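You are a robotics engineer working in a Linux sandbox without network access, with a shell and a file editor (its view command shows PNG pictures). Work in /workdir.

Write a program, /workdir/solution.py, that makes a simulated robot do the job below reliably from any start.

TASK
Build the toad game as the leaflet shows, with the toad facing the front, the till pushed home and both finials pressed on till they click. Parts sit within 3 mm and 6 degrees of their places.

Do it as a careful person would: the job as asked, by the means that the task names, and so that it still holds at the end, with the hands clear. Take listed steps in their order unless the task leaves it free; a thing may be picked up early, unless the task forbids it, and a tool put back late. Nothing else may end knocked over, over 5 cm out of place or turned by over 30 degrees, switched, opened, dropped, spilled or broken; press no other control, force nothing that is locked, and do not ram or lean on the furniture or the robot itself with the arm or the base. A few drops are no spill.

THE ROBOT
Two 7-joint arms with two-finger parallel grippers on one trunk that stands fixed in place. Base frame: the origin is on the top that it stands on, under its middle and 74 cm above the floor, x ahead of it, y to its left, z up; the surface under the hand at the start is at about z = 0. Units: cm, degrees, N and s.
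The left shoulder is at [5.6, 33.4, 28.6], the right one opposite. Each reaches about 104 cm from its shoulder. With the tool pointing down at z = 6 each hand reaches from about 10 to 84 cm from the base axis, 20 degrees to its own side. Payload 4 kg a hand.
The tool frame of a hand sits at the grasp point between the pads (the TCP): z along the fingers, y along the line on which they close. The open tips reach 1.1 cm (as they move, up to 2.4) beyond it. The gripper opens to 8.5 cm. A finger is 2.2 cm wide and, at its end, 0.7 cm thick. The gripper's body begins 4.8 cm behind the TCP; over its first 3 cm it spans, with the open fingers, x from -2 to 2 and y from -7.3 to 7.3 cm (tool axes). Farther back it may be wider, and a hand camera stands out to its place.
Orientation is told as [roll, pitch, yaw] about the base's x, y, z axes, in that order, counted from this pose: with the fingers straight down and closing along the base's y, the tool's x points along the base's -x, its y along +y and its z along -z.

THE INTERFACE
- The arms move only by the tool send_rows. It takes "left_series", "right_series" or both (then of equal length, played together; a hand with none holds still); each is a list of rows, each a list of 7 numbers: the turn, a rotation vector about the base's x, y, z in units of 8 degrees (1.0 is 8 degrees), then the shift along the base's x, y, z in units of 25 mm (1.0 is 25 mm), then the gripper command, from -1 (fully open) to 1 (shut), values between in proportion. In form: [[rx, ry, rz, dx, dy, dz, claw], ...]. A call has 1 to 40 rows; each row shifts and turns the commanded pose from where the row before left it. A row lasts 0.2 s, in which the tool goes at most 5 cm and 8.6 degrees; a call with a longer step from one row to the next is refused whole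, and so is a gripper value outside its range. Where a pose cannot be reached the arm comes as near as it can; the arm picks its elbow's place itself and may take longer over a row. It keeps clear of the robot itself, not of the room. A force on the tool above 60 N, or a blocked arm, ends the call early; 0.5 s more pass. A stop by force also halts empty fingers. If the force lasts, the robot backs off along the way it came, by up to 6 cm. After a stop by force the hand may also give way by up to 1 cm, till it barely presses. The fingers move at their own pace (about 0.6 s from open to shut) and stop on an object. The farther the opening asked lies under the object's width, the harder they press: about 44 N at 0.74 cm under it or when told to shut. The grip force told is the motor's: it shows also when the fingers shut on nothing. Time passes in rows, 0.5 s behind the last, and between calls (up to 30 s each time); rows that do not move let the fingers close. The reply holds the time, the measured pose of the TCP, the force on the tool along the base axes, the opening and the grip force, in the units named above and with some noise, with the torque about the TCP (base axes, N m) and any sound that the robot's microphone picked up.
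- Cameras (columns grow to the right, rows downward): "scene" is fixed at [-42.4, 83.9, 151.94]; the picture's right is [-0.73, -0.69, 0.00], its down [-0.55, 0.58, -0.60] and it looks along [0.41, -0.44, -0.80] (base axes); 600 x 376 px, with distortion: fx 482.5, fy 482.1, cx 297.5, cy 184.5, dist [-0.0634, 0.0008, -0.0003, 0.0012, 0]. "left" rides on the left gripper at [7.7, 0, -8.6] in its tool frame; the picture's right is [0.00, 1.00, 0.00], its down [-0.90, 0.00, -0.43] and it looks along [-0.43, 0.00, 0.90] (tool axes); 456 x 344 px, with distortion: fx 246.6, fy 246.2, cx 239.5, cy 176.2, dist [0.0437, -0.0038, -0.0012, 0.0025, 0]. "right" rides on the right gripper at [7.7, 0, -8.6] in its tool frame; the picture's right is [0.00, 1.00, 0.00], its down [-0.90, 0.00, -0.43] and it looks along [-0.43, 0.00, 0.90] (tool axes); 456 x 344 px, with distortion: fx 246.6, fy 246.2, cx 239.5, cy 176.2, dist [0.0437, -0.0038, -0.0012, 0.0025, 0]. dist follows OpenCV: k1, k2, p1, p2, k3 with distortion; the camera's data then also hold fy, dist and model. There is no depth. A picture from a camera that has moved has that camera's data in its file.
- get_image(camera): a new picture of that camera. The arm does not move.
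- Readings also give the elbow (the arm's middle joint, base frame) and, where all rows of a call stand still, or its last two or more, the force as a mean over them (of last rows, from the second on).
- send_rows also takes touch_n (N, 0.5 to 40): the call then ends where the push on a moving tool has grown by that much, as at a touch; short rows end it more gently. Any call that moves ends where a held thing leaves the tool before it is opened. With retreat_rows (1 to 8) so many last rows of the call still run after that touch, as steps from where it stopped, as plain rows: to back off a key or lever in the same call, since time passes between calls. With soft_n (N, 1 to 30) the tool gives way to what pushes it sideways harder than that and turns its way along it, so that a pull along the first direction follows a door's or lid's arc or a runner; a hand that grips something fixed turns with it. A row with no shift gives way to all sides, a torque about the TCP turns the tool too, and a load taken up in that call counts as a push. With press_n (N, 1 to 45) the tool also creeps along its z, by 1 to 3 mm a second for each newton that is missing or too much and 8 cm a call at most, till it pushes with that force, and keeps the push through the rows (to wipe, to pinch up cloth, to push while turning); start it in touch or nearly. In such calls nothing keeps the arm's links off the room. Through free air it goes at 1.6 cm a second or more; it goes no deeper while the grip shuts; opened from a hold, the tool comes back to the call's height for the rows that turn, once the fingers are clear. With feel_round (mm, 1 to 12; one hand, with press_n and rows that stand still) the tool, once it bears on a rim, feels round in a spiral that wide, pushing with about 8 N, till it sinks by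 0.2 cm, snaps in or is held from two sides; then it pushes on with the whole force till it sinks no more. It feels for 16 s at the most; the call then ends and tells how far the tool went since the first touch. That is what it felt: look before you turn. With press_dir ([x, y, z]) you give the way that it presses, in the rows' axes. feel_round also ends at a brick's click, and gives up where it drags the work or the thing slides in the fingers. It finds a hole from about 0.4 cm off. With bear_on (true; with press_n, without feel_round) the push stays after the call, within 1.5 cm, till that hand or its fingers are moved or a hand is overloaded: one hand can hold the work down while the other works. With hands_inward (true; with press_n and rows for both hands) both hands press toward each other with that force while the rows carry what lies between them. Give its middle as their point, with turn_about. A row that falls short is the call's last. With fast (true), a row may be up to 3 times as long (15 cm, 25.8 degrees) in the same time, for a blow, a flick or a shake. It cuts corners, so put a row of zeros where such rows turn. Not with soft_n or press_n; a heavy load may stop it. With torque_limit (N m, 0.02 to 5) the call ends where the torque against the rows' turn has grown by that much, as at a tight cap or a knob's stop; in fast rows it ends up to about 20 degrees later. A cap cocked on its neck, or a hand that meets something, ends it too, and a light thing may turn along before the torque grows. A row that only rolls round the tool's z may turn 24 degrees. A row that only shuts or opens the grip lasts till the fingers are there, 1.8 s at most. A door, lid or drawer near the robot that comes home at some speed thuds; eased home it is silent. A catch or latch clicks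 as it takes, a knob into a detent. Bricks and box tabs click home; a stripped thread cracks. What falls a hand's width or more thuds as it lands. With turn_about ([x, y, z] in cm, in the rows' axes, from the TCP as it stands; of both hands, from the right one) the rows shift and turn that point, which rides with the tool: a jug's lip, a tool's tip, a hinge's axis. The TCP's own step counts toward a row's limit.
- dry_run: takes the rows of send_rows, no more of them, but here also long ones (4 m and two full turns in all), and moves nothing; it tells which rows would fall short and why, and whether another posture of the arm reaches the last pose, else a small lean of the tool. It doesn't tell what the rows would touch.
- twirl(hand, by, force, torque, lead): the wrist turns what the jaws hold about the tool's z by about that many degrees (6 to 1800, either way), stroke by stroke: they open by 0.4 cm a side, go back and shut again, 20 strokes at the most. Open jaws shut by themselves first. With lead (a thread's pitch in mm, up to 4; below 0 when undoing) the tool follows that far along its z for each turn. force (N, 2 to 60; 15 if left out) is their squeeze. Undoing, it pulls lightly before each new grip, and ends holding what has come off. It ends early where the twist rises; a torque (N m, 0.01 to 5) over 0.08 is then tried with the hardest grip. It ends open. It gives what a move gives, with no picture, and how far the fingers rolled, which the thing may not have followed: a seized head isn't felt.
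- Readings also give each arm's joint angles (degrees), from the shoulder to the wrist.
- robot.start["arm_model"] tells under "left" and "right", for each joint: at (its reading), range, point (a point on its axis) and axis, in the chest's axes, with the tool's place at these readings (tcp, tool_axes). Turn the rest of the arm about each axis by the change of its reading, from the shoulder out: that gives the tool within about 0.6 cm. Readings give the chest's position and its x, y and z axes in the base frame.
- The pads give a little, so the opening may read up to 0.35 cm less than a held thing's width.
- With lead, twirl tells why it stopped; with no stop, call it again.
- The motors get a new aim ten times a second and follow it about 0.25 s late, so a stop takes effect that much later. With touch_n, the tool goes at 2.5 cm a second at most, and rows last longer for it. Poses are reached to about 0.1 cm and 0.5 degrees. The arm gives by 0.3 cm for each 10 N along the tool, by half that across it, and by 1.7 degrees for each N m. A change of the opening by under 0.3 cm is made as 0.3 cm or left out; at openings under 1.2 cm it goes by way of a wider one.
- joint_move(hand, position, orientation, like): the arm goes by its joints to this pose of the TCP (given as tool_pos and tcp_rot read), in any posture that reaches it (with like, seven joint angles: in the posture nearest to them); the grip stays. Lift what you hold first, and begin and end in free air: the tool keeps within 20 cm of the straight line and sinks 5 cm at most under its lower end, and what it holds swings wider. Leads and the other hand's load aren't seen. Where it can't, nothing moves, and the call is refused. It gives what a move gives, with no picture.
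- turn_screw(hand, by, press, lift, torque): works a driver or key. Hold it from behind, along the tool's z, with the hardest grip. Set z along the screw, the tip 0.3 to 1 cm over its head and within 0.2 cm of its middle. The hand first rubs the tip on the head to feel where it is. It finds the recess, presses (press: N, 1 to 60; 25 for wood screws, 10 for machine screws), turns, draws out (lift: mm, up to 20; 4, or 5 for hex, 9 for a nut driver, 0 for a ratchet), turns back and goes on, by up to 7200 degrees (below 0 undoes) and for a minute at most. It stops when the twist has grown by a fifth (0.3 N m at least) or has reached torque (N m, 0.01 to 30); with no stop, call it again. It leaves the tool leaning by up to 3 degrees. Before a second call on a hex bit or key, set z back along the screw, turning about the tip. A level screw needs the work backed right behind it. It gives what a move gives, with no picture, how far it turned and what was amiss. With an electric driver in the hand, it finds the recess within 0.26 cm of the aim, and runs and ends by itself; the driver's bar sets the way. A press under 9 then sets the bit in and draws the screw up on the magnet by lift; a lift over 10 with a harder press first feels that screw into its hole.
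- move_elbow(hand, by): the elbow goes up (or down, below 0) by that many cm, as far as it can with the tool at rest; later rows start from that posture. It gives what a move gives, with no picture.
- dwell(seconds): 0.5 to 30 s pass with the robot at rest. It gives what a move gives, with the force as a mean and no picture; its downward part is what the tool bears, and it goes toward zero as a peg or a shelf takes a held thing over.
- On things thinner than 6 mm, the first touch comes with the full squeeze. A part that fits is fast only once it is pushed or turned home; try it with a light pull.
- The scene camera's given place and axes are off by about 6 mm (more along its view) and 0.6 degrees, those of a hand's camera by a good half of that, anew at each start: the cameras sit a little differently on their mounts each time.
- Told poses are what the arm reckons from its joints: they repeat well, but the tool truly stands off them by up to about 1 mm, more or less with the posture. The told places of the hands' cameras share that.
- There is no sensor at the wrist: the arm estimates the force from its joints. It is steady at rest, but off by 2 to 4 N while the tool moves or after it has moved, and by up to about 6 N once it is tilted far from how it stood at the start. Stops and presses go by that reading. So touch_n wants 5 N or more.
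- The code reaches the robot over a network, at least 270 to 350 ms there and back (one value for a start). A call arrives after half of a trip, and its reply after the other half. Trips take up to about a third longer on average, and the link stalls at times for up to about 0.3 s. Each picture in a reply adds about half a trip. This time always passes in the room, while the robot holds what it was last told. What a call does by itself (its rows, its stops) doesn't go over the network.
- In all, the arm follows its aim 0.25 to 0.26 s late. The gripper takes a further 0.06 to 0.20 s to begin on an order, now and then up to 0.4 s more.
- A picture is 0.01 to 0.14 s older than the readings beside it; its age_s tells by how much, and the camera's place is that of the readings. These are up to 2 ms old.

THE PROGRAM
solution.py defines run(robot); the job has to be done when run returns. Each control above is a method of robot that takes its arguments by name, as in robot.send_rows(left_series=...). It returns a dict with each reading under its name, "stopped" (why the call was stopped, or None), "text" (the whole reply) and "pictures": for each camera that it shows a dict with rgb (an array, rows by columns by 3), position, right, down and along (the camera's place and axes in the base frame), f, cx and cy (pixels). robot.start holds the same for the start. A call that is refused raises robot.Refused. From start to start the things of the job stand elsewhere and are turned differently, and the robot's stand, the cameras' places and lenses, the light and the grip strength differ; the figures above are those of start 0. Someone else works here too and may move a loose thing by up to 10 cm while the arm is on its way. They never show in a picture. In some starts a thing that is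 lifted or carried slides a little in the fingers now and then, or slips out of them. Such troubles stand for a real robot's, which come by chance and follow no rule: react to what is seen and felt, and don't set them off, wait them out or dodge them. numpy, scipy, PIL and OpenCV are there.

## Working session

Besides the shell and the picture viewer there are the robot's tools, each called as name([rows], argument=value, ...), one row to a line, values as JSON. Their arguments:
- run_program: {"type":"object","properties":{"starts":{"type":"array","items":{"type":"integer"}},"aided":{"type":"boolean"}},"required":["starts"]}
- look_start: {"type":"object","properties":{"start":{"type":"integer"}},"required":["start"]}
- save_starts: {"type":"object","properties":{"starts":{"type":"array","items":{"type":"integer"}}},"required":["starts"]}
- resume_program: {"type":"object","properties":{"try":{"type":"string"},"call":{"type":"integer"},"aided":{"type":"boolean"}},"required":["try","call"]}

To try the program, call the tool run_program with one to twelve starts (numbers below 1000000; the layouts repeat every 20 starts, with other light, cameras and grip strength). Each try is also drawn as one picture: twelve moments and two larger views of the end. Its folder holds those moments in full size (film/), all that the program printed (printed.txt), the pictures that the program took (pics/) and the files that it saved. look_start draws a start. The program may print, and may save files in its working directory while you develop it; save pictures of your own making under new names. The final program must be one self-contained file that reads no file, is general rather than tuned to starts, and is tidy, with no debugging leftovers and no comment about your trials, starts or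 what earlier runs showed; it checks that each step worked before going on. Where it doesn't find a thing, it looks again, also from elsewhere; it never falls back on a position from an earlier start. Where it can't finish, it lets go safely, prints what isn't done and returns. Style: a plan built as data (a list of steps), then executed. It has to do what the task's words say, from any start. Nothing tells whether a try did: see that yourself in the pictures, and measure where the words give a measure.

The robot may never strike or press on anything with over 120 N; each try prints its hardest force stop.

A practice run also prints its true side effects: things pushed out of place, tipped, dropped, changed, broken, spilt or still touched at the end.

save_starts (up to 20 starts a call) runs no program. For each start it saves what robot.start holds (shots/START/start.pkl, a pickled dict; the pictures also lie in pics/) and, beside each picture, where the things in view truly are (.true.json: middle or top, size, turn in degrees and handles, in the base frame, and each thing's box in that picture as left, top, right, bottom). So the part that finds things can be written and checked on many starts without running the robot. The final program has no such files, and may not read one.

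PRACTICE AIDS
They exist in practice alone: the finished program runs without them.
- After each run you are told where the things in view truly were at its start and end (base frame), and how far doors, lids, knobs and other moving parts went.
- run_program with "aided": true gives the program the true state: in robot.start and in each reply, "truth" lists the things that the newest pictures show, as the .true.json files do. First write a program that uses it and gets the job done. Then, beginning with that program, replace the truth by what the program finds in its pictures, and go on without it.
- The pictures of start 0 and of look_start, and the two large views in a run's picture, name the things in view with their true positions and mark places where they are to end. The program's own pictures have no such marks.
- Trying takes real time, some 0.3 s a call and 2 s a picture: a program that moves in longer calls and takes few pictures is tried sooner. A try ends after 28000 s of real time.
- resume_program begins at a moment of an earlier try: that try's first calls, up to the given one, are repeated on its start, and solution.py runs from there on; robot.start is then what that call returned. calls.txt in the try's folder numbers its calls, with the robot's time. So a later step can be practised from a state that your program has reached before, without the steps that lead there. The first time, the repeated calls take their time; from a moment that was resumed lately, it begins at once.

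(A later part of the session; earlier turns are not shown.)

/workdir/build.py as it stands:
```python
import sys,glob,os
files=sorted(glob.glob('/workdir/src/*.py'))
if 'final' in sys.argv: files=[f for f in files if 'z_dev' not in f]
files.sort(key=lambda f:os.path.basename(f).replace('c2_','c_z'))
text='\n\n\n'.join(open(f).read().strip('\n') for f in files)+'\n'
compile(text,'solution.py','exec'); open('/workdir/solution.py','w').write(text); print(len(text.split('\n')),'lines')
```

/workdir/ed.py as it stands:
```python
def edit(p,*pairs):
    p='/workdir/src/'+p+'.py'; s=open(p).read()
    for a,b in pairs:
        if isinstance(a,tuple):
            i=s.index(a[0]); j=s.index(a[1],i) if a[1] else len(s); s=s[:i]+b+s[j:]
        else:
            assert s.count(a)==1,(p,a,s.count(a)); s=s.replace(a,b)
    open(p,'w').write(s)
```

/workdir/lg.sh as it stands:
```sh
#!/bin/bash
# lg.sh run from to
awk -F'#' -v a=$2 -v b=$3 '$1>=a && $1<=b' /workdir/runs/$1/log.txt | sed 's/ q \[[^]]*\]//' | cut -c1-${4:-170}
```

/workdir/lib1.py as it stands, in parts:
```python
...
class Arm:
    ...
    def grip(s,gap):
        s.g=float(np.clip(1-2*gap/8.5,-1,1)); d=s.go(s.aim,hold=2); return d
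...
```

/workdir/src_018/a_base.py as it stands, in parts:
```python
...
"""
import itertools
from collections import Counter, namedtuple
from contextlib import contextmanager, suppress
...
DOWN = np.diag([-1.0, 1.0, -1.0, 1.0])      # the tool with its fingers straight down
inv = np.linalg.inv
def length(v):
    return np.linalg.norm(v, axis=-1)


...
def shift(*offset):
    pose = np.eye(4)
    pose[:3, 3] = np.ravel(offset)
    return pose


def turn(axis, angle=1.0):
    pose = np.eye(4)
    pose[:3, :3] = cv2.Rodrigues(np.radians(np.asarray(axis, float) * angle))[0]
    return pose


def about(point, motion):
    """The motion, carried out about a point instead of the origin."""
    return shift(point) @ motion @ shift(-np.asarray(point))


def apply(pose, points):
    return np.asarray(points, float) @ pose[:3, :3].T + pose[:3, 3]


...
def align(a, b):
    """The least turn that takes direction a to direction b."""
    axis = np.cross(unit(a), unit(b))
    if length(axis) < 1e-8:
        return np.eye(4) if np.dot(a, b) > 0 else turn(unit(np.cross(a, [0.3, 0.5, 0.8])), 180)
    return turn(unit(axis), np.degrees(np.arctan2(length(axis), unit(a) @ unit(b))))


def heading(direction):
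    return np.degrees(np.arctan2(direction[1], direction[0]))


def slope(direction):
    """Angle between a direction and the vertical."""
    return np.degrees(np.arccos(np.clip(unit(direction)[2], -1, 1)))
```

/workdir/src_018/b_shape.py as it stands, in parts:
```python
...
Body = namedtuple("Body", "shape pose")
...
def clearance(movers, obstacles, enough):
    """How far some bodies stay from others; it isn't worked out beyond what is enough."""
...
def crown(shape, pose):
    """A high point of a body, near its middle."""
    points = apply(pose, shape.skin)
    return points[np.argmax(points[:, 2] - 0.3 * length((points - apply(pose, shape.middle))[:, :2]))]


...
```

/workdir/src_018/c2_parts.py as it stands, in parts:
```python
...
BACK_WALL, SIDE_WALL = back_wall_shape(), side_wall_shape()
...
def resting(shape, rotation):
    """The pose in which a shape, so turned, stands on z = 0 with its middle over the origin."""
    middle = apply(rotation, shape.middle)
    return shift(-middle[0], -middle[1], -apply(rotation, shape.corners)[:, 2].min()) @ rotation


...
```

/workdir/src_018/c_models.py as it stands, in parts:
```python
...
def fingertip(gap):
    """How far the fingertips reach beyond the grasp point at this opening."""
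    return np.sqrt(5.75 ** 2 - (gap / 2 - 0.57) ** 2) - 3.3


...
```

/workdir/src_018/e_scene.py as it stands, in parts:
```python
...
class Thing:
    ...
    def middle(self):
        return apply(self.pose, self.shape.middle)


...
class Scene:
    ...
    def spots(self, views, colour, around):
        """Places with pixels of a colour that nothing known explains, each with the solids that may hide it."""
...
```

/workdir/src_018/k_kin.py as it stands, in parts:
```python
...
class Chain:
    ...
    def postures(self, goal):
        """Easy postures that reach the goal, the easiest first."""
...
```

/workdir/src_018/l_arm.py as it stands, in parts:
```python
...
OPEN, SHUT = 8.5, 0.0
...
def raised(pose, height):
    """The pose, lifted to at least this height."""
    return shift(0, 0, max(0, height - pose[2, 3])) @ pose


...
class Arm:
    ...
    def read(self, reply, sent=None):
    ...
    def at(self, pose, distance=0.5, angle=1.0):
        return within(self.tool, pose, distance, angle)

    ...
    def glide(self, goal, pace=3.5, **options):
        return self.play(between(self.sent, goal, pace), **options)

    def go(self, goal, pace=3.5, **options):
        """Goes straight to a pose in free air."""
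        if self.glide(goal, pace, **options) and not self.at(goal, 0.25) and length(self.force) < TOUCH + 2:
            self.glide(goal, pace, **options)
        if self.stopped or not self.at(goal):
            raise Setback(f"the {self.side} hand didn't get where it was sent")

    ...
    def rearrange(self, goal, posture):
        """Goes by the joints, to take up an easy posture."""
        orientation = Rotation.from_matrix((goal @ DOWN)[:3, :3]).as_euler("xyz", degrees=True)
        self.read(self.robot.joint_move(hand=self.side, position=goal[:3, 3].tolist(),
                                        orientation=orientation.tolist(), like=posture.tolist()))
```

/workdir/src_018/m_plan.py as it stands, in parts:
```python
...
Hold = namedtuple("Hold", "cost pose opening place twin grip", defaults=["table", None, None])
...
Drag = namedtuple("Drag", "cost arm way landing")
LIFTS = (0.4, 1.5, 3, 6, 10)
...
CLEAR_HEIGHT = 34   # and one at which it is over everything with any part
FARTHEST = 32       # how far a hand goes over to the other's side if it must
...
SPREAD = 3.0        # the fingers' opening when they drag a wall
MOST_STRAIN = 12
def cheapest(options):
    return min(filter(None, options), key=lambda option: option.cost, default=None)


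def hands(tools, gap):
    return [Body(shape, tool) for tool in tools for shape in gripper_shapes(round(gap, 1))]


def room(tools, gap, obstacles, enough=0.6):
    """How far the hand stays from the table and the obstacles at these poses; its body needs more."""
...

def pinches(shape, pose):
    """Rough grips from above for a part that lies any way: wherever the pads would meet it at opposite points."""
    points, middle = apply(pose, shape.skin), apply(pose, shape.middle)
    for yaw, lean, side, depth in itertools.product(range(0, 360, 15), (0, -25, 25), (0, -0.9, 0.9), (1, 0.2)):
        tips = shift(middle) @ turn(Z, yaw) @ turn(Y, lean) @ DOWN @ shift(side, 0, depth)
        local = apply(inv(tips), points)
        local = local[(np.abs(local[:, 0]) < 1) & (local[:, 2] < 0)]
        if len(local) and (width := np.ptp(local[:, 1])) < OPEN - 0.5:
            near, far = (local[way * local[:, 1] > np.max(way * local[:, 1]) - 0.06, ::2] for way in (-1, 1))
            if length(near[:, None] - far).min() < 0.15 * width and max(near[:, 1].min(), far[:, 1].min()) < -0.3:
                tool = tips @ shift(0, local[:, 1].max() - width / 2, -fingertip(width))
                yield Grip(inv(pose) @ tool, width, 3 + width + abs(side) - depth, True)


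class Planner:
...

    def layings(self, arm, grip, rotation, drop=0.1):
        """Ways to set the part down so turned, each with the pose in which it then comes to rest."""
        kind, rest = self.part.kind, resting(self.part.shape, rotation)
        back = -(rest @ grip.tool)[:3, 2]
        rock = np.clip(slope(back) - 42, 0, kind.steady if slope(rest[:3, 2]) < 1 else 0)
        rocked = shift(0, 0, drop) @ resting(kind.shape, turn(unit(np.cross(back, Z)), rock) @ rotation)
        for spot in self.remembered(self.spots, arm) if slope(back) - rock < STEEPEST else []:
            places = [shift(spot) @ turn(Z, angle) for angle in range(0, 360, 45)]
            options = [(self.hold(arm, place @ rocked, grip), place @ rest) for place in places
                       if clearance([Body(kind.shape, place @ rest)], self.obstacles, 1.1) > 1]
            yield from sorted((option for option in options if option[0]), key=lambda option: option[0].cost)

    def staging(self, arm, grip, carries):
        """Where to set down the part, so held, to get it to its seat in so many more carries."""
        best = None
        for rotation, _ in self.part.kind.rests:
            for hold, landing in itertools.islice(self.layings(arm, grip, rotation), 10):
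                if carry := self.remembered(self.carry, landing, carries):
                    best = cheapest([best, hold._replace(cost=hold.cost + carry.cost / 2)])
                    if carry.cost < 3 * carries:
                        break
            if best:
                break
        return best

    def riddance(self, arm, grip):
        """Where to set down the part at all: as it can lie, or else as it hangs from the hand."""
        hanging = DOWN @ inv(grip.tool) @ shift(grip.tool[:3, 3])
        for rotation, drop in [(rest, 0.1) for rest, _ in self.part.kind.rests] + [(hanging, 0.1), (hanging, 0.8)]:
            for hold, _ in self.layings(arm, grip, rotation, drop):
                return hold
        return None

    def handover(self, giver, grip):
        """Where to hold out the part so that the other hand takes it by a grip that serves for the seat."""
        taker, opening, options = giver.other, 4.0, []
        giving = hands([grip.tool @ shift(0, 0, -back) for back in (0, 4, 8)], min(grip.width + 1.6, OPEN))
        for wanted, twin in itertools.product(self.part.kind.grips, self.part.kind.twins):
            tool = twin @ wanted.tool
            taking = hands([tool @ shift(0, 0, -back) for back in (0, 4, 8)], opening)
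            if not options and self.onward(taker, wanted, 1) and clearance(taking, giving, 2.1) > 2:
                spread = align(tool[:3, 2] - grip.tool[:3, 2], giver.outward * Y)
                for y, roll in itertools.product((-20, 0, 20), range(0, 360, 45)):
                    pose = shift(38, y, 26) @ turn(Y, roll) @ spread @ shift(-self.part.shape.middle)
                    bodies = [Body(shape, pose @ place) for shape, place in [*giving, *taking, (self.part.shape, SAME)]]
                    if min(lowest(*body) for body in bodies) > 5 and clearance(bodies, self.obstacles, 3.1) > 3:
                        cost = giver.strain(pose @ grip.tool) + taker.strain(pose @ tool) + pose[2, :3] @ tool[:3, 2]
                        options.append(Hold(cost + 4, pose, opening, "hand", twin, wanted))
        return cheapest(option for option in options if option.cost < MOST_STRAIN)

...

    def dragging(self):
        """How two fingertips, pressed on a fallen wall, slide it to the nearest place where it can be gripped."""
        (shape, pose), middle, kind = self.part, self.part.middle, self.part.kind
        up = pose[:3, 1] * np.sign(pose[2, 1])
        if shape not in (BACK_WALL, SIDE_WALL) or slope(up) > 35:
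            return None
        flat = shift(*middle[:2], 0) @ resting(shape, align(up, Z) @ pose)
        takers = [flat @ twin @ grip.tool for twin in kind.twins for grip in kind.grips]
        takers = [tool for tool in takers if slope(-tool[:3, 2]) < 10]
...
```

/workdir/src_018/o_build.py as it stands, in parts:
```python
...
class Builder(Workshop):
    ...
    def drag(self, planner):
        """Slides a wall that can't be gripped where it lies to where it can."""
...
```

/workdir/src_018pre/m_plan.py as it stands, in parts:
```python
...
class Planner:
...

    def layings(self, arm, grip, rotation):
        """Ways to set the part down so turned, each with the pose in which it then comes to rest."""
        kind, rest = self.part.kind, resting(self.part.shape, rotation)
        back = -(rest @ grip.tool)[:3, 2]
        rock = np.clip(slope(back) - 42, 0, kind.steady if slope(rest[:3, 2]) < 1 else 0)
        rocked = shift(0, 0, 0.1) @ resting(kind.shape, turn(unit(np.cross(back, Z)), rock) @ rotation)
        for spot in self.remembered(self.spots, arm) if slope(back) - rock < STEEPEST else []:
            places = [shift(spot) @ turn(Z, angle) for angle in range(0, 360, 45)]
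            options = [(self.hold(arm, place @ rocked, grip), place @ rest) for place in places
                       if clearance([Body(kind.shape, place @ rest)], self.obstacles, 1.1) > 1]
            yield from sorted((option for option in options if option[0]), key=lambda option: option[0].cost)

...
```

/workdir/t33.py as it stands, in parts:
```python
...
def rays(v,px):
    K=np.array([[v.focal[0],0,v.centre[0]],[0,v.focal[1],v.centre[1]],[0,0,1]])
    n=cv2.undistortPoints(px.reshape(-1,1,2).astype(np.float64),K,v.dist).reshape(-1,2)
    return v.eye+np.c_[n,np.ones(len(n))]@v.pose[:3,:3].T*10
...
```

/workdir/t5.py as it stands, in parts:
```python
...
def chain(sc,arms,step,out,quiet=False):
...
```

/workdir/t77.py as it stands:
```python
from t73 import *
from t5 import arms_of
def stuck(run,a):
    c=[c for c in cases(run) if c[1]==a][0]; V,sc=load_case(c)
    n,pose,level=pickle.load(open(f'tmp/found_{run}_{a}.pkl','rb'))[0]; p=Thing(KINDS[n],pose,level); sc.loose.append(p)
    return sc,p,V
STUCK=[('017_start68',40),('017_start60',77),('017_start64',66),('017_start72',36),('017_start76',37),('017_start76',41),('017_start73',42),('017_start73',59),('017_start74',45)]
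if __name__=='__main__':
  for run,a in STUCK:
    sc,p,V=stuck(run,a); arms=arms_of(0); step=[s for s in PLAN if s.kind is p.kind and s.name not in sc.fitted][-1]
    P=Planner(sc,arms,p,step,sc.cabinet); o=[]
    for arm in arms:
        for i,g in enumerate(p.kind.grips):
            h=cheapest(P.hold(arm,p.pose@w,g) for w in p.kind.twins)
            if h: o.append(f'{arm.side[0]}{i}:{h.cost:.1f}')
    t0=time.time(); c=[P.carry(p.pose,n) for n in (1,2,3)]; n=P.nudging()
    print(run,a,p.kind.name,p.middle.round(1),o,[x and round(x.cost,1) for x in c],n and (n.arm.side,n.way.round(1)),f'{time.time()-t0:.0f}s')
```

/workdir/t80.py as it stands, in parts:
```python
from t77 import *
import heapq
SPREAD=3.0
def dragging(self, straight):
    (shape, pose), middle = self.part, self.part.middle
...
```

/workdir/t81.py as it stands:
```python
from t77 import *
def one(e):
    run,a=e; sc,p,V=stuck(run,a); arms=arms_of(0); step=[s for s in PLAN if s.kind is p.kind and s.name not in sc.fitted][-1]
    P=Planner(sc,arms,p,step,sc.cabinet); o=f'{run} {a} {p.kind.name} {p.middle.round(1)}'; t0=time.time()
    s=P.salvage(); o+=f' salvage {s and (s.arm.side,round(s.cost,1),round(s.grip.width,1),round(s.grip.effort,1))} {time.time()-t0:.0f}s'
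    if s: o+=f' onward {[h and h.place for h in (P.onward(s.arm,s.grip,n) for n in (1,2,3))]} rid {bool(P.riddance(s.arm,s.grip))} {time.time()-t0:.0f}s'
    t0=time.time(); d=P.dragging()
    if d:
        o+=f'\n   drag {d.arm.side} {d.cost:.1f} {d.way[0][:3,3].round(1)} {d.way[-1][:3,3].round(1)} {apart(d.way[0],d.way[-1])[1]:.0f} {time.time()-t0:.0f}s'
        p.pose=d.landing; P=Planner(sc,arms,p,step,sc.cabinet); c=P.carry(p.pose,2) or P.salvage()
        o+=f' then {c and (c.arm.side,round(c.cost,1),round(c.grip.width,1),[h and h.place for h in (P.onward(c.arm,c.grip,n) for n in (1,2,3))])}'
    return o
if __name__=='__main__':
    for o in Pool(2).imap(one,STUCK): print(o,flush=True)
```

View /workdir/tmp/a.png

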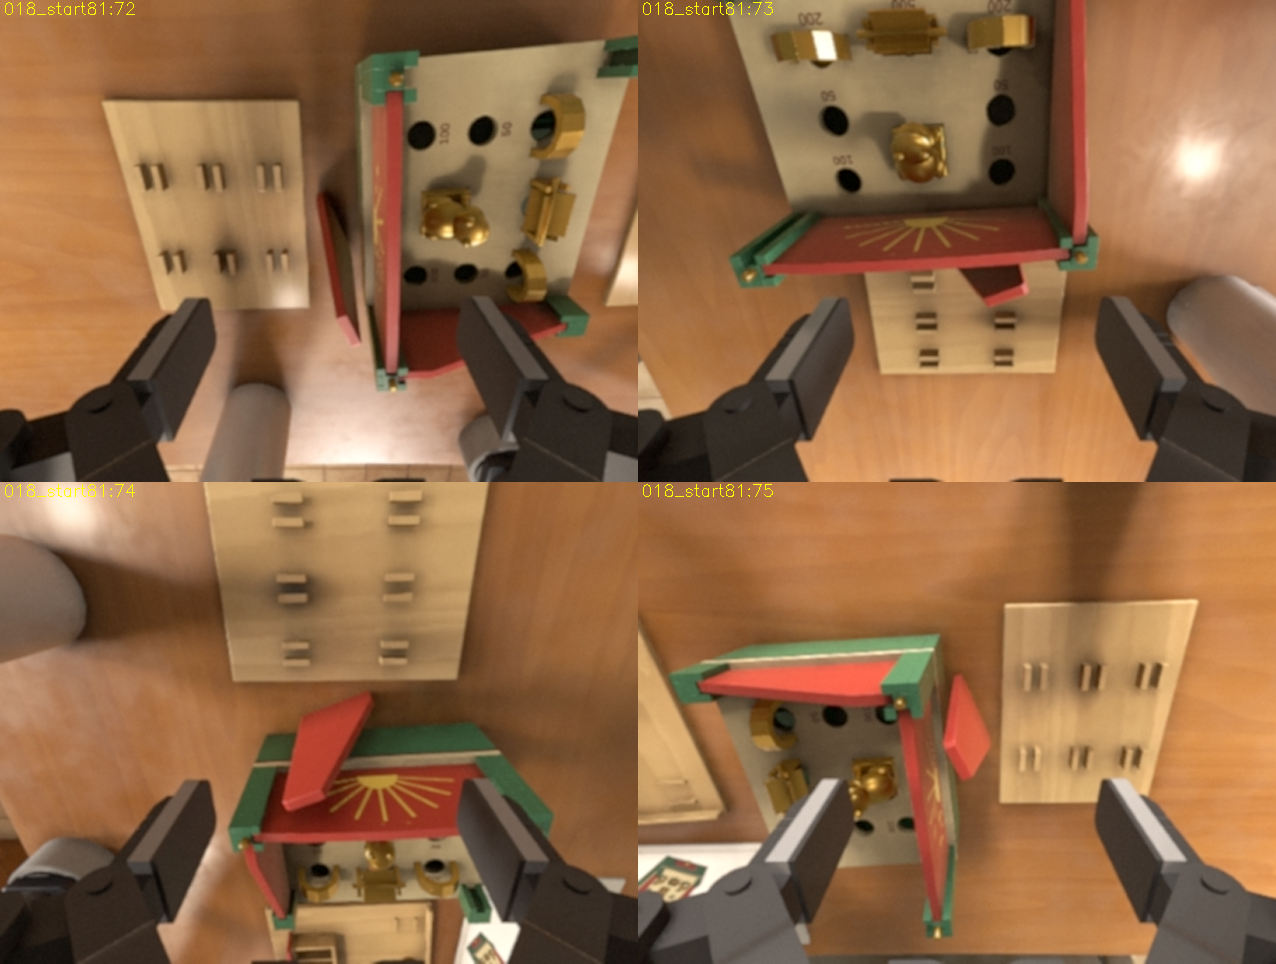

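```bash
cd /workdir && export OMP_NUM_THREADS=1 && python - <<'EOF'
from ed import edit
edit('a_base',('import itertools\n','import heapq\nimport itertools\n'))
edit('m_plan',
(('def pinches(shape, pose):','        local = apply(inv(tips), points)'),'''def pinches(shape, pose):
    """Rough grips from above for a part that lies any way: wherever the pads would meet it at opposite points."""
    points, centres = apply(pose, shape.skin), (apply(pose, shape.middle), crown(shape, pose) - 0.4 * Z)
    axes = [turn(Z, yaw)[:3, 1] for yaw in range(0, 360, 15)] + [*pose[:3, :3].T, *-pose[:3, :3].T]
    for centre, axis, lean, side, depth in itertools.product(centres, axes, (0, -25, 25), (0, -0.9, 0.9), (1, 0.2)):
        level = turn(Z, heading(axis) - 90)
        tips = shift(centre) @ align(level[:3, 1], axis) @ level @ turn(Y, lean) @ DOWN @ shift(side, 0, depth)
'''),
('def layings(self, arm, grip, rotation, drop=0.1):','def layings(self, arm, grip, rotation):'),
('rocked = shift(0, 0, drop) @ resting','rocked = shift(0, 0, 0.1) @ resting'),
(('        hanging = DOWN @ inv(grip.tool) @ shift','    def handover'),'''        for rotation, _ in self.part.kind.rests:
            for hold, _ in self.layings(arm, grip, rotation):
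                return hold
        hanging, opening = resting(self.part.shape, DOWN @ inv(grip.tool)), min(grip.width + 1.6, OPEN)
        poses = [shift(spot) @ turn(Z, yaw) @ hanging for spot in self.spots(arm) for yaw in range(0, 360, 45)]
        return cheapest(Hold(arm.strain(tool) - 10 * clearance(hands([tool], opening), self.obstacles, 1), pose, opening)
                        for pose in poses for tool in [pose @ grip.tool])

'''),
(('    def dragging(self):',None),'''    def slides(self):
        """Ways along which the part can be slid, as lists of motions, the shortest first."""
        (shape, pose), middle = self.part, self.part.middle
        lifted = shift(0, 0, 0.3) @ pose
        overlap = min(clearance([Body(shape, lifted)], self.obstacles, 1), 0) - 0.1
        queue, seen = [(0, (0, 0, 0), [])], set()
        while queue and len(seen) < 12000:
            distance, place, way = heapq.heappop(queue)
            if place not in seen:
                seen.add(place)
                motion = shift(*place[:2], 0) @ about(middle, turn(Z, 6 * place[2]))
                if clearance([Body(shape, motion @ lifted)], self.obstacles, 0.1) > overlap:
                    yield way + [motion]
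                    for step in itertools.product((-1, 0, 1), repeat=3):
                        ahead = tuple(np.add(place, step).tolist())
                        if ahead not in seen:
                            heapq.heappush(queue, (distance + length(step) + 1e-9 * len(seen), ahead, way + [motion]))

    def dragging(self):
        """How two fingertips, pressed on a fallen wall, slide it to the nearest place where it can be gripped."""
        def strain(arm, *tools):
            return max(arm.strain(tool) if arm.outward * tool[1, 3] > 2 - FARTHEST else np.inf for tool in tools)

        def open_to_hand(tool):
            return (clearance(hands([tool], OPEN), self.obstacles, 1.1) > 1
                    and min(strain(arm, tool) for arm in self.arms) < MOST_STRAIN / 2)

        (shape, pose), middle, kind = self.part, self.part.middle, self.part.kind
        up = pose[:3, 1] * np.sign(pose[2, 1])
        if shape not in (BACK_WALL, SIDE_WALL) or slope(up) > 35:
            return None
        flat = shift(*middle[:2], 0) @ resting(shape, align(up, Z) @ pose)
        takers = [flat @ twin @ grip.tool for twin in kind.twins for grip in kind.grips]
        takers = [tool for tool in takers if slope(-tool[:3, 2]) < 10]
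        pressers = [shift(middle + along * pose[:3, 0] + (0.4 + fingertip(SPREAD)) * Z)
                    @ turn(Z, heading(pose[:3, 0]) + roll) @ DOWN for along in (0, -3, 3) for roll in range(0, 360, 90)]
        pressers = [(arm, tool) for tool in pressers for arm in self.arms if strain(arm, tool) < MOST_STRAIN
                    and room([shift(lift * Z) @ tool for lift in LIFTS], SPREAD, self.obstacles) > 0.2]
        for way in self.slides() if pressers else []:
            if (clearance([Body(shape, way[-1] @ flat)], self.obstacles, 0.1) > 0
                    and any(open_to_hand(way[-1] @ tool) for tool in takers)):
                drags = [Drag(strain(arm, tool, way[-1] @ tool) + length(tool[:2, 3] - middle[:2]) / 2,
                              arm, [motion @ tool for motion in way], way[-1] @ flat) for arm, tool in pressers]
                if drag := cheapest(drag for drag in drags
                                    if drag.cost < MOST_STRAIN and room(drag.way, SPREAD, self.obstacles) > 0.2):
                    return drag
        return None
'''))
s=open('t77.py').read().replace("STUCK=[","STUCK=[('018_start81',72),('018_start60',0),"); open('t77.py','w').write(s)
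EOF
grep EXPLORED runs/018_start60/log.txt | head -4; timeout 300 python t73.py "018_*" | cut -c1-150
```

```text
242#105 EXPLORED views 26 29 7s
556#261 EXPLORED views 52 55 7s
707#315 EXPLORED views 64 67 9s
758#323 EXPLORED views 68 71 8s
8_start60 26 mill [36.5 -5.4  1.9] t45 y66:  L err 0.05 dt 0 dy -1 sup 0.67  4s
8_start60 52 side wall [24.2 29.4  1.3] t87 y153:  T err 0.39 dt -0 dy -0 sup 0.84  4s
8_start64 28 bridge [ 37.1 -13.3   2.7] t0 y-1:  L err 0.08 dt 0 dy 0 sup 0.80  1s
8_start64 50 side wall [34.  17.1  3.8] t0 y-13:  L err 0.04 dt 0 dy 0 sup 0.85  1s
8_start64 82 till [ 32.  -11.8   2.3] t0 y-116:  L err 0.82 dt 0 dy 0 sup 0.51 BAD 7s
8_start64 93 till [50.9  8.3  1.5] t0 y175:  L err 0.09 dt 0 dy -0 sup 0.76  2s
8_start68 28 bridge [ 35.8 -24.1   2.7] t0 y0:  L err 0.11 dt 0 dy -0 sup 0.90  1s
8_start68 50 side wall [33.5 23.5  4.6] t0 y0:  L err 0.06 dt 0 dy 0 sup 0.93  1s
8_start72 28 bridge [ 33.1 -29.2   2.7] t0 y-4:  L err 0.10 dt 0 dy 179 sup 0.90  1s
8_start72 33 bridge [ 32.1 -29.4   1.5] t90 y4:  L err 0.09 dt 0 dy 0 sup 0.91  1s
8_start72 55 back wall [ 6.8 22.1  0.4] t90 y-161:  L err 0.04 dt 0 dy 180 sup 0.85  1s
8_start73 28 bridge [ 39.  -21.8   1.5] t90 y37:  L err 0.05 dt 0 dy -0 sup 0.80  1s
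8_start73 53 side wall [42.8 18.7  3.8] t0 y3:  L err 0.16 dt 0 dy 0 sup 0.84  1s
8_start73 58 side wall [34.  24.   4.6] t9 y0:  T err 1.80 dt 149 dy 3 sup 0.77 BAD 9s
8_start76 22 bridge [ 37.5 -21.1   2.7] t0 y-109:  L err 0.08 dt 0 dy -180 sup 1.02  1s
8_start76 29 bridge [46.4 -8.4  1.8] t165 y-15:  T err 0.09 dt 1 dy -1 sup 0.84  5s
8_start76 41 bridge [ 39.1 -41.5   0.7] t90 y-180:  L err 0.04 dt 0 dy 0 sup 0.86  0s
8_start76 56 back wall [21.8 19.2  1. ] t81 y-11:  T err 0.09 dt 1 dy -180 sup 0.76  10s
8_start76 60 back wall [18.1 17.4  0.4] t90 y-11:  L err 0.13 dt 0 dy -180 sup 0.76  1s
8_start76 88 side wall [38.5 14.2  0.4] t90 y-5:  L err 0.10 dt 0 dy 0 sup 0.85  1s
8_start76 121 till [ 26.6 -21.6   2.3] t0 y-57:  L err 0.04 dt 0 dy 0 sup 0.66  8s
8_start81 24 bridge [ 37.9 -20.7   1.5] t90 y4:  L err 0.17 dt 0 dy -0 sup 0.66  8s
8_start81 58 side wall [33.2 22.5  7.4] t90 y23:  T err 0.10 dt 0 dy -96 sup 0.73  7s
8_start83 22 bridge [ 36.  -17.8   2.7] t0 y10:  L err 0.04 dt 0 dy 2 sup 0.62  4s
8_start83 36 back wall [34.5 39.5  5. ] t0 y0:  L err 0.15 dt 0 dy 0 sup 0.94  1s
8_start86 39 back wall [32.8 16.1 12.7] t10 y0:  T err 0.16 dt 0 dy 180 sup 0.95  6s
8_start86 66 finial [ 43.8 -25.8   2.4] t0 y-110:  L err 0.08 dt 0 dy 115 sup 0.90  1s
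8_start91 24 mill [ 44.4 -23.4   2.1] t57 y-56:  T err 0.11 dt 0 dy -179 sup 0.70  5s
8_start91 29 mill [ 43.7 -24.4   1.9] t45 y-69:  L err 0.10 dt 0 dy -179 sup 0.61  4s
8_start91 39 bridge [ 37.9 -28.1   2.7] t0 y0:  L err 0.12 dt 0 dy 0 sup 0.62  4s
8_start91 61 side wall [33.5 18.4  4.6] t0 y0:  L err 0.17 dt 0 dy 0 sup 0.98  1s
8_start91 94 till [44.   0.   2.9] t0 y95:  L err 0.14 dt 0 dy 1 sup 0.45  15s
8_start95 24 mill [ 43.2 -17.3   1.9] t45 y-89:  L err 0.03 dt 0 dy -179 sup 0.62  4s
8_start95 42 back wall [33.4 27.3  5.1] t41 y-5:  T err 0.66 dt 0 dy 1 sup 0.76 BAD 12s
8_start95 50 back wall [60.4  5.   0.4] t90 y101:  L err 0.22 dt 0 dy 1 sup 0.80  1s
8_start95 70 side wall [34.1 29.1  4.6] t0 y0:  L err 0.25 dt 0 dy 0 sup 0.91  1s
8_start95 90 finial [ 43.2 -35.5   1.1] t101 y-95:  L err 0.16 dt 0 dy 9 sup 0.40  4s
```

```bash
cd /workdir && export OMP_NUM_THREADS=1 && sed -i "s/('018_start81',72),('018_start60',0)/('018_start81',58),('018_start60',52)/" t77.py && timeout 570 python t81.py | sed 's/np.float64//g'
```

```text
018_start81 58 side wall [33.1 22.6  7.4] salvage ('left', (3.6), (0.8), (2.8)) 8s onward [None, 'hand', None] rid True 8s
018_start60 52 side wall [24.2 29.6  1. ] salvage None 1s
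   drag right 1.2 [24.2 29.6  3.7] [15.2 24.6  3.7] 72 17s then ('right', (2.5), 7.6, [None, None, 'table'])
017_start68 40 bridge [45.3 16.4  1.8] salvage ('left', (3.3), 4.2, 1.0) 6s onward [None, None, None] rid True 7s
017_start60 77 side wall [25.2 29.4  1.2] salvage None 1s
   drag right 1.3 [25.2 29.4  4. ] [15.2 24.4  4. ] 72 8s then ('right', (2.5), 7.6, [None, None, 'table'])
017_start64 66 side wall [35.1 20.4  1.7] salvage None 1s
   drag left 0.0 [35.1 20.4  4.5] [40.1 17.4  4.5] 0 1s then ('left', (1.7), 7.6, [None, None, 'table'])
017_start72 36 back wall [11.6 19.6  0.4] salvage None 0s
   drag right 0.8 [11.6 19.6  3.2] [ 7.6 17.6  3.2] 18 2s then ('right', (2.9), 7.9, [None, 'hand', None])multiprocessing.pool.RemoteTraceback: 
"""
Traceback (most recent call last):
  File "/workdir/t81.py", line 7, in one
    t0=time.time(); d=P.dragging()
                      ~~~~~~~~~~^^
  File "m_plan", line 247, in dragging
  File "m_plan", line 216, in slides
ValueError: The truth value of an array with more than one element is ambiguous. Use a.any() or a.all()
"""

The above exception was the direct cause of the following exception:

Traceback (most recent call last):
  File "/workdir/t81.py", line 14, in <module>
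    for o in Pool(2).imap(one,STUCK): print(o,flush=True)
             ~~~~~~~~~~~~^^^^^^^^^^^
ValueError: The truth value of an array with more than one element is ambiguous. Use a.any() or a.all()
```

```bash
cd /workdir && export OMP_NUM_THREADS=1 && python - <<'EOF'
from ed import edit
edit('m_plan',
(('        queue, seen = [(0, (0, 0, 0), [])], set()','    def dragging'),'''        queue, motions = [(0, [(0, 0, 0)])], {}
        while queue and len(motions) < 12000:
            distance, places = heapq.heappop(queue)
            x, y, angle = place = places[-1]
            if place not in motions:
                motions[place] = shift(x, y, 0) @ about(middle, turn(Z, 6 * angle))
                if clearance([Body(shape, motions[place] @ lifted)], self.obstacles, 0.1) > overlap:
                    yield [motions[place] for place in places]
                    for step in itertools.product((-1, 0, 1), repeat=3):
                        heapq.heappush(queue, (distance + length(step), places + [tuple(np.add(place, step))]))

'''))
edit('n_job',
(('        if not easy:\n            if arm.tool[2, 3] < CLEAR','        if not arm.at(goal):\n            arm.go(goal)'),'''        if not easy:
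            self.unwind(arm, goal, posture)
            arm.go(raised(goal, height))
'''),
('    def park(self, arm):','''    def unwind(self, arm, goal, posture):
        """Takes an arm by its joints to an easy posture over a goal; if there is no way there, to one nearer its side."""
        if arm.tool[2, 3] < CLEAR_HEIGHT - 2:
            arm.glide(raised(arm.sent, CLEAR_HEIGHT))
        over = raised(goal, CLEAR_HEIGHT)
        for share, rise in (0, 0), (0.3, 0), (0.6, 3), (1, 6):
            pose = shift(share * ((40, 20 * arm.outward, over[2, 3]) - over[:3, 3]) + rise * Z) @ over
            if postures := arm.chain.postures(pose):
                with suppress(self.robot.Refused):
                    return arm.rearrange(pose, min(postures, key=lambda angles: abs(angles[6] - posture[6])))

    def park(self, arm):'''),
('''                arm.rearrange(easiest, arm.chain.postures(easiest)[0])''','''                self.unwind(arm, easiest, arm.chain.postures(easiest)[0])'''),
)
EOF
timeout 570 python t81.py | sed 's/np.float64//g' | tail -12; grep -c JOINT_MOVE runs/018_*/log.txt | tr '\n' ' '; grep -h "found no way\|Refused" runs/01[2-8]_*/log.txt | cut -d' ' -f2- | sort | uniq -c
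```

```text
017_start72 36 back wall [11.6 19.6  0.4] salvage None 0s
   drag right 0.8 [11.6 19.6  3.2] [ 7.6 17.6  3.2] 18 2s then ('right', (2.9), 7.9, [None, 'hand', None])
017_start76 37 back wall [22.8 21.7  1.2] salvage None 0s
   drag right 1.1 [22.8 21.7  4. ] [17.8 26.7  4. ] 30 2s then ('right', (2.8), 7.9, [None, 'hand', None])
017_start76 41 back wall [20.9 21.8  1.1] salvage None 0s
   drag right 1.0 [20.9 21.8  3.8] [16.9 23.8  3.8] 24 1s then ('right', (2.7), 7.9, [None, 'hand', None])
017_start73 42 side wall [46.8 23.   1. ] salvage ('left', (12.0), (6.5), (10.2)) 1s onward [None, None, None] rid True 1s
   drag left 0.0 [46.8 23.   3.8] [50.8 23.   3.8] 0 1s then ('left', (5.9), 3.7, [None, 'hand', 'table'])
017_start73 59 side wall [46.1 24.8  1.1] salvage ('left', (9.3), (6.0), (8.8)) 2s onward [None, None, None] rid True 2s
   drag left 0.0 [46.1 24.8  3.9] [50.1 23.8  3.9] 6 1s then ('left', (6.3), 3.7, [None, 'hand', 'table'])
017_start74 45 side wall [25.4 14.1  4.5] salvage ('right', (7.0), (1.0), (3.9)) 5s onward [None, 'hand', None] rid True 5s
   drag right 0.8 [25.4 14.1  7.3] [11.4 18.1  7.3] 0 4s then ('right', (2.2), 7.6, [None, None, 'table'])
runs/018_start60/log.txt:4 runs/018_start64/log.txt:4 runs/018_start68/log.txt:5 runs/018_start72/log.txt:5 runs/018_start73/log.txt:4 runs/018_start76/log.txt:5 runs/018_start81/log.txt:28 runs/018_start83/log.txt:1 runs/018_start86/log.txt:5 runs/018_start87/log.txt:4 runs/018_start91/log.txt:1 runs/018_start95/log.txt:4      16 SAY right side wall: it found no way there; nothing moved
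     14 SAY till: it found no way there; nothing moved
```

```bash
cd /workdir && export OMP_NUM_THREADS=1 && python - <<'EOF'
from ed import edit
edit('n_job',('''                    return arm.rearrange(pose, min(postures, key=lambda angles: abs(angles[6] - posture[6])))
''','''                    arm.rearrange(pose, min(postures, key=lambda angles: abs(angles[6] - posture[6])))
                    break
        if not arm.at(over):
            arm.glide(over)
'''))
EOF
./lg.sh 018_start81 255 378 | grep -v "set_fingers\|close_in" | cut -c1-165 | head -70
```

```text
259#117 r feel<pick_up 5 [37.55 -23.37 5.39] e [0.03 -0.02 0.06] 0.2 F [-0 0 0] g 3.04 
262#119 r pick_up<dev_pick 4 [37.58 -23.39 7.94] e [-0.02 0.01 -0.02] 0.2 F [1 1 -2] g 1.41 
264#120 r pick_up<dev_pick 4 [37.54 -23.36 12.94] e [0.03 -0.03 -0.01] 0.2 F [-0 1 -3] g 1.41 
271#121 r transit<dev_transit 30 [31.31 6.65 24.00] e [0.10 -0.09 0.00] 0.2 F [0 -0 -2] g 1.41 
272#122 r transit<dev_transit 1 [31.40 6.57 23.13] e [0.01 -0.01 -0.01] 0.4 F [0 0 -1] g 1.41 
272#123 LOOK 29 r sight<set_in true-est [0.47 0.05 0.01] tilt 0/0.4 yaw -176.0/-176.5
272#123    measure cabinet track_cabinet<sight [-0.04 -0.06 0.00 0.00 0.00 0.01 0.00 0.00] sup 0.97
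274#124 r set_in<deliver 3 [31.34 7.07 13.16] e [-0.01 0.03 0.06] 0.4 F [-1 0 -2] g 1.41 
276#125 r feel<set_in 6 [31.34 7.06 11.61] e [-0.01 0.04 -0.69] 0.3 F [0 0 0] g 1.41 TOUCH
277#126 r feel<set_in 2 [31.34 7.08 11.61] e [-0.01 0.02 -0.69] 0.1 F [1 0 0] g 1.41 TOUCH
277#126    short_by 0.59 0.59 0.59 
278#127 r set_in<deliver 1 [31.34 7.11 11.95] e [0.00 -0.03 0.01] 0.1 F [1 -0 -2] g 1.41 
278#128 LOOK 30 r sight<set_in true-est [0.52 0.02 0.04] tilt 0/0.1 yaw -176.0/-176.5
278#128    measure cabinet track_cabinet<sight [-0.01 -0.00 0.00 0.00 0.00 -0.01 0.00 0.00] sup 0.90
281#130 r feel<set_in 4 [31.33 6.48 11.61] e [0.03 0.01 -1.00] 0.1 F [0 1 1] g 1.41 TOUCH
283#131 r feel<set_in 3 [31.33 6.50 11.61] e [0.03 -0.01 -1.00] 0.1 F [0 1 1] g 1.41 TOUCH
283#131    short_by 0.60 0.60 0.60 
300#132 r press<set_in 3 press_n=10 feel_round=2 [31.42 6.69 11.62] e [-0.09 -0.19 -0.01] 1.0 F [-2 -0 7] g 1.41  the right tool went since the first touch: [0.09, 0
301#133 r press<set_in 1 [31.44 6.55 11.82] e [-0.02 0.14 0.40] 0.9 F [-0 -0 -2] g 1.41 
302#134 r feel<set_in 4 [31.49 6.55 11.63] e [-0.05 0.00 -1.41] 0.1 F [-0 -1 0] g 1.41 TOUCH
304#135 r feel<set_in 4 [31.47 6.56 11.63] e [-0.03 -0.01 -1.41] 0.0 F [-1 -1 0] g 1.41 TOUCH
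304#135    short_by 0.62 0.62 0.62 
305#136 r set_in<deliver 3 [31.48 6.48 14.13] e [-0.01 0.08 0.00] 0.0 F [1 1 -2] g 1.41 
305#137 LOOK 31 r sight<set_in true-est [0.46 0.04 0.02] tilt 1/0.2 yaw -177.0/-176.7
305#137    measure cabinet track_cabinet<sight [0.03 0.02 0.00 0.00 0.00 -0.05 0.00 0.00] sup 0.89
307#138 r set_in<deliver 1 [31.40 5.91 13.15] e [0.03 0.01 0.06] 0.2 F [0 0 -2] g 1.41 
309#139 r feel<set_in 6 [31.46 5.97 11.63] e [-0.03 -0.05 -0.72] 0.5 F [-0 1 1] g 1.41 TOUCH
310#140 r feel<set_in 2 [31.41 5.91 11.63] e [0.02 0.01 -0.72] 0.6 F [0 2 -1] g 1.41 TOUCH
312#141 r feel<set_in 2 [31.41 5.94 11.64] e [0.02 -0.02 -0.73] 0.3 F [0 2 -1] g 1.41 TOUCH
312#141    short_by 0.63 0.63 0.63 
312#142 r set_in<deliver 1 [31.42 5.92 11.95] e [-0.01 0.02 0.04] 0.5 F [0 2 -2] g 1.41 
312#143 LOOK 32 r sight<set_in true-est [0.48 0.03 -0.09] tilt 1/0.5 yaw -176.0/-176.4
312#143    measure cabinet track_cabinet<sight [0.01 0.00 0.00 0.00 0.00 0.09 0.00 0.00] sup 0.93
319#148 r feel<set_in 4 [31.40 6.52 11.61] e [0.01 -0.00 -0.97] 0.5 F [-1 2 0] g 1.41 TOUCH
320#149 r feel<set_in 3 [31.37 6.51 11.60] e [0.04 0.01 -0.96] 0.1 F [-0 1 0] g 1.41 TOUCH
320#149    short_by 0.56 0.56 0.56 
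338#150 r press<set_in 3 press_n=10 feel_round=2 [31.57 6.49 11.61] e [-0.20 0.02 -0.01] 1.2 F [0 4 6] g 1.41  the right tool went since the first touch: [0.22, -0.0
339#151 r press<set_in 1 [31.39 6.18 11.77] e [0.18 0.30 0.44] 1.2 F [-0 0 -1] g 1.41 
340#152 r feel<set_in 4 [31.43 6.17 11.58] e [-0.04 0.01 -1.41] 0.0 F [-1 0 0] g 1.41 TOUCH
341#153 r feel<set_in 4 [31.42 6.18 11.58] e [-0.03 0.00 -1.41] 0.0 F [-1 0 0] g 1.41 TOUCH
341#153    short_by 0.54 0.53 0.55 
343#154 r set_in<deliver 3 [31.44 6.13 14.09] e [-0.02 0.05 -0.01] 0.0 F [-1 0 -0] g 1.41 
343#155 LOOK 33 r sight<set_in true-est [0.53 0.01 -0.05] tilt 0/0.2 yaw -176.0/-176.6
343#155    measure cabinet track_cabinet<sight [-0.03 0.01 0.00 0.00 0.00 -0.03 0.00 0.00] sup 0.93
344#156 r set_in<deliver 1 [31.30 7.11 13.24] e [0.05 0.02 0.00] 0.2 F [-1 -1 -1] g 1.41 
346#157 r feel<set_in 6 [31.35 7.19 11.62] e [-0.00 -0.06 -0.68] 0.3 F [-1 -0 1] g 1.41 TOUCH
348#158 r feel<set_in 2 [31.34 7.18 11.62] e [0.01 -0.05 -0.68] 0.2 F [-1 -1 1] g 1.41 TOUCH
348#158    short_by 0.58 0.57 0.59 
349#159 r set_in<deliver 1 [31.32 7.13 11.93] e [0.02 0.05 0.04] 0.1 F [-1 -1 -1] g 1.41 
349#160 LOOK 34 r sight<set_in true-est [0.49 0.09 -0.09] tilt 1/0.3 yaw -176.0/-176.6
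349#160    measure cabinet track_cabinet<sight [-0.02 -0.03 0.00 0.00 0.00 -0.02 0.00 0.00] sup 0.83
352#162 r feel<set_in 4 [31.41 6.52 11.60] e [-0.05 -0.02 -0.98] 0.2 F [-0 -0 1] g 1.41 TOUCH
353#163 r feel<set_in 3 [31.39 6.50 11.60] e [-0.03 -0.00 -0.98] 0.3 F [-0 -0 0] g 1.41 TOUCH
353#163    short_by 0.58 0.57 0.59 
370#164 r press<set_in 3 press_n=10 feel_round=2 [31.36 6.66 11.58] e [0.03 -0.16 0.02] 1.4 F [-3 -1 8] g 1.41  the right tool went since the first touch: [-0.04, 0.
371#165 r press<set_in 1 [31.40 6.54 11.80] e [-0.04 0.12 0.38] 1.3 F [-0 0 -1] g 1.41 
373#166 r feel<set_in 4 [31.42 6.57 11.60] e [-0.02 -0.03 -1.40] 0.0 F [-0 -1 0] g 1.41 TOUCH
374#167 r feel<set_in 4 [31.41 6.58 11.60] e [-0.01 -0.04 -1.40] 0.0 F [-1 -1 0] g 1.41 TOUCH
374#167    short_by 0.58 0.58 0.58 
375#168 r set_in<deliver 3 [31.48 6.55 14.06] e [-0.07 0.03 0.04] 0.0 F [2 0 -1] g 1.41 
375#168 SAY left bridge: the left bridge won't go in
```

```bash
cd /workdir && ./lg.sh 018_start76 385 411 230; echo; ./lg.sh 018_start76 1298 1316 170; echo;  ./lg.sh 018_start73 541 560 170
```

```text
386#171 r transit<dev_transit 21 [39.02 -39.94 24.91] e [-0.03 -0.04 0.09] 0.2 F [2 1 2] g 8.51 
386#172 LOOK 39 r view<views_round 
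386#172    find_parts back wall[33.9 34.5 5.0]/0 side wall[33.9 28.9 4.6]/0 side wall[33.9 23.5 4.6]/0 till[25.7 -21.6 2.3]/0 finial[42.5 -29.1 2.4]/0 finial[42.7 -24.6 2.4]/0 bridge[39.0 -40.0 0.7]/90 
386#172    measure bridge refine<explore [0.00 0.00 0.00 0.00 0.00 -0.04 -0.06 -0.01] sup 0.68
386#172    advance ======== right bridge False (14.1s)
386#172 PICK bridge right g [19] 4.2 rough cost 5.4 open 5.8 [39.0 -40.0 0.7] level lean 38
392#173 r transit<dev_transit 10 [39.01 -39.61 10.75] e [-0.04 0.02 -0.03] 0.4 F [-1 3 3] g 8.51 
392#174 LOOK 40 r pick_up<dev_pick 
392#174    measure bridge refine<confirm [0.05 0.08 0.00 0.00 0.00 0.45 0.00 0.00] sup 0.74
394#175 r set_fingers<pick_up 1 [39.01 -39.59 10.76] e [-0.02 -0.01 -0.02] 0.2 F [-0 3 3] g 5.81 
396#176 r close_in<pick_up 5 [38.93 -39.53 4.15] e [0.09 0.02 0.07] 0.5 F [-1 4 3] g 5.81 
397#177 r close_in<pick_up 2 [39.08 -39.43 4.22] e [-0.06 -0.08 -0.00] 0.4 F [-1 4 2] g 5.81 
398#178 r close_in<pick_up 2 [39.03 -39.52 4.25] e [-0.01 0.01 -0.03] 0.4 F [-1 3 2] g 5.81 
400#179 r close_in<pick_up 2 [39.02 -39.52 4.24] e [0.00 0.01 -0.02] 0.5 F [-1 3 1] g 5.81 
401#180 r feel<pick_up 4 [39.01 -39.51 2.64] e [0.01 -0.00 0.08] 0.5 F [-1 5 2] g 5.81 
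403#181 r set_fingers<pick_up 1 [39.00 -39.50 2.66] e [0.02 -0.01 0.02] 0.2 F [-0 4 2] g 4.22 
405#182 r pick_up<dev_pick 4 [38.99 -39.52 5.14] e [0.02 0.01 0.03] 0.2 F [-0 3 1] g 4.22 
406#183 r pick_up<dev_pick 4 [38.99 -39.44 8.92] e [0.01 -0.07 1.24] 0.3 F [-1 3 2] g 3.12  stopped in row 4 (right hand): the held thing left the tool; the commanded pose is now the measured one
406#183 SAY right bridge: the right hand didn't get where it was sent
410#184 r transit<dev_transit 13 [39.00 -41.94 8.04] e [0.00 -0.02 -0.04] 0.3 F [2 0 -2] g 0.0 
410#184 SAY right bridge: the bridge slipped out of the fingers

1298#616 r press<advance 1 [19.03 -6.05 23.97] e [-0.01 0.00 0.03] 0.5 F [-1 3 0] g 0.0 
1298#616    advance ======== right finial True 
1298#616 PICK till right g [5] 3.7 rough cost 3.5 open 5.3 [25.7 -21.6 2.3] level lean 15
1303#617 r transit<dev_transit 13 [27.24 -20.76 22.05] e [-0.07 0.06 -0.05] 0.4 F [-1 4 4] g 8.51 
1304#618 r transit<dev_transit 3 [27.15 -20.82 12.54] e [0.02 0.12 0.00] 0.6 F [-1 1 2] g 8.51 
1304#619 LOOK 120 r pick_up<dev_pick 
1304#619    measure till refine<confirm [0.08 0.02 0.00 0.00 0.00 0.08 0.00 0.00] sup 0.64
1306#620 r set_fingers<pick_up 1 [27.19 -20.77 12.56] e [-0.03 0.01 -0.02] 0.4 F [1 2 2] g 5.32 
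1308#621 r close_in<pick_up 4 [27.23 -20.72 6.62] e [0.02 0.04 0.06] 0.5 F [-1 3 3] g 5.32 
1310#622 r feel<pick_up 5 [27.30 -20.63 4.52] e [-0.05 -0.05 0.02] 0.4 F [-1 1 1] g 5.32 
1311#623 r set_fingers<pick_up 1 [27.31 -20.63 4.54] e [-0.04 -0.02 -0.01] 0.4 F [-1 1 2] g 3.5 
1313#624 r pick_up<dev_pick 4 [27.25 -20.67 7.02] e [0.04 0.03 0.02] 0.3 F [-1 3 1] g 0.0  stopped in row 4 (right hand): the held thing left the tool; the commanded pose
1314#625 r set_fingers<pick_up 1 [27.24 -20.66 7.01] e [0.01 -0.01 0.01] 0.1 F [-2 3 1] g 5.36 
1316#626 r pick_up<dev_pick 3 [27.33 -20.69 15.11] e [-0.09 0.03 -0.09] 0.2 F [-1 2 2] g 5.36 
1316#626 SAY till: the fingers didn't get hold of the till

541#273 l transit<dev_transit 37 [25.21 14.01 24.95] e [-0.14 0.00 0.05] 0.5 F [1 0 2] g 8.47 
541#274 LOOK 56 l view<views_round 
541#274    find_parts side wall[34.1 23.7 4.6]/0 till[27.8 -22.2 2.3]/0 finial[44.7 -29.1 2.4]/0 finial[44.8 -24.6 2.4]/0 side wall[42.8 18.9 3.8]/0 (1.5s)
541#274    measure side wall refine<explore [-0.00 0.00 0.00 0.00 0.00 -0.02 -0.07 0.05] sup 0.83
541#274 EXPLORED views 53 56 2s
541#274 FOUND side wall [42.8 18.9 3.8] tilt 0 level true [([42.8, 18.7, 3.8], 0, 3.0)]
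541#274 PICK side wall left g [0] 0.8  cost 4.2 open 1.4 [34.1 23.7 4.6] level lean 0
550#275 l transit<dev_transit 25 [35.69 23.86 19.98] e [-0.02 -0.19 0.02] 0.2 F [2 -1 3] g 8.47 
551#276 l transit<dev_transit 2 [35.71 23.74 13.97] e [-0.04 -0.07 0.08] 0.4 F [2 -0 2] g 8.47 
551#277 LOOK 57 l pick_up<dev_pick 
551#277    measure side wall refine<confirm [0.08 0.13 0.00 0.00 0.00 -0.59 0.00 0.00] sup 0.28
553#278 l set_fingers<pick_up 1 [35.71 23.75 14.02] e [-0.02 -0.05 -0.01] 0.3 F [1 -1 2] g 1.36 
554#279 l close_in<pick_up 2 [35.73 23.75 11.41] e [0.01 0.03 0.04] 0.4 F [-1 -2 2] g 1.36 
556#280 l feel<pick_up 11 [35.76 23.75 9.98] e [-0.02 0.03 -3.93] 0.3 F [-1 -2 4] g 1.36 TOUCH
558#281 l feel<pick_up 8 [35.76 23.74 9.98] e [-0.02 0.04 -3.93] 0.3 F [0 -2 3] g 1.36 TOUCH
559#282 l set_fingers<pick_up 1 [35.76 23.74 9.98] e [0.00 0.00 0.00] 0.1 F [0 -1 3] g 1.36 
560#283 l pick_up<dev_pick 3 [35.74 23.82 17.94] e [0.02 -0.08 0.04] 0.1 F [1 -1 2] g 1.36 
560#283 SAY left side wall: the fingers didn't get hold of the side wall
```

```bash
cd /workdir && python build.py final && python chk.py; awk 'length>120 {print FILENAME": "FNR": "length}' src/[a-o]*.py | tr '\n' ';'; cat chk.py | head -30; python -c "import pyflakes" ; python -c "import pycodestyle"
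```

```text
2231 lines
unused angles lathe
unused grow lathe
unused pose patches
unused circle cabinet_shape
unused square cabinet_shape
unused middles blobs
unused placing settle
unused logs follow_wall
unused cabinet_pose calibrate
unused pads_pose calibrate
unused deck calibrate
unused evidence resting_poses
unused known missing
unused placing offsets
unused things offsets
unused shape room
unused rocked layings
unused spot layings
unused hanging riddance
unused pose salvage
unused load crossing_height
unused arm find_cabinet
unused top press
unused touch drag
src/b_shape.py: 54: 121;src/c2_parts.py: 50: 128;src/c2_parts.py: 52: 123;src/c2_parts.py: 78: 121;src/c2_parts.py: 110: 130;src/c2_parts.py: 111: 140;src/c2_parts.py: 117: 133;src/c2_parts.py: 128: 127;src/c2_parts.py: 131: 126;src/c2_parts.py: 132: 137;src/c2_parts.py: 133: 144;src/d_view.py: 192: 122;src/d_view.py: 206: 127;src/d_view.py: 326: 127;src/m_plan.py: 73: 121;src/m_plan.py: 159: 121;src/n_job.py: 32: 123;src/n_job.py: 55: 122;src/n_job.py: 100: 123;src/n_job.py: 116: 122;src/o_build.py: 11: 121;src/o_build.py: 22: 122;src/o_build.py: 323: 124;import builtins,symtable,ast,re
src=open('solution.py').read()
def walk(tb,glob):
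    for s in tb.get_symbols():
        if s.is_global() and s.is_referenced() and s.get_name() not in glob and not hasattr(builtins,s.get_name()): print('undefined',s.get_name(),tb.get_name())
        if tb.get_type()=='function' and s.is_local() and not s.is_referenced() and not s.is_parameter() and s.get_name()!='_' and not any(s.get_name() in c.get_identifiers() for c in tb.get_children()): print('unused',s.get_name(),tb.get_name())
    for c in tb.get_children(): walk(c,glob)
top=symtable.symtable(src,'s','exec'); glob={s.get_name() for s in top.get_symbols() if s.is_assigned() or s.is_imported() or s.is_namespace()}
walk(top,glob)
body=src.split('# ======================= DEV')[0]
for n in ast.walk(ast.parse(body)):
    if isinstance(n,ast.FunctionDef) and not n.name.startswith('__') and n.name!='run' and len(re.findall(r'\b'+n.name+r'\b',body))<2: print('never used',n.name)
for g in glob:
    if len(re.findall(r'\b'+g+r'\b',body))==1 and g!='run': print('once',g)Traceback (most recent call last):
  File "<string>", line 1, in <module>
    import pyflakes
ModuleNotFoundError: No module named 'pyflakes'
Traceback (most recent call last):
  File "<string>", line 1, in <module>
    import pycodestyle
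ModuleNotFoundError: No module named 'pycodestyle'
```

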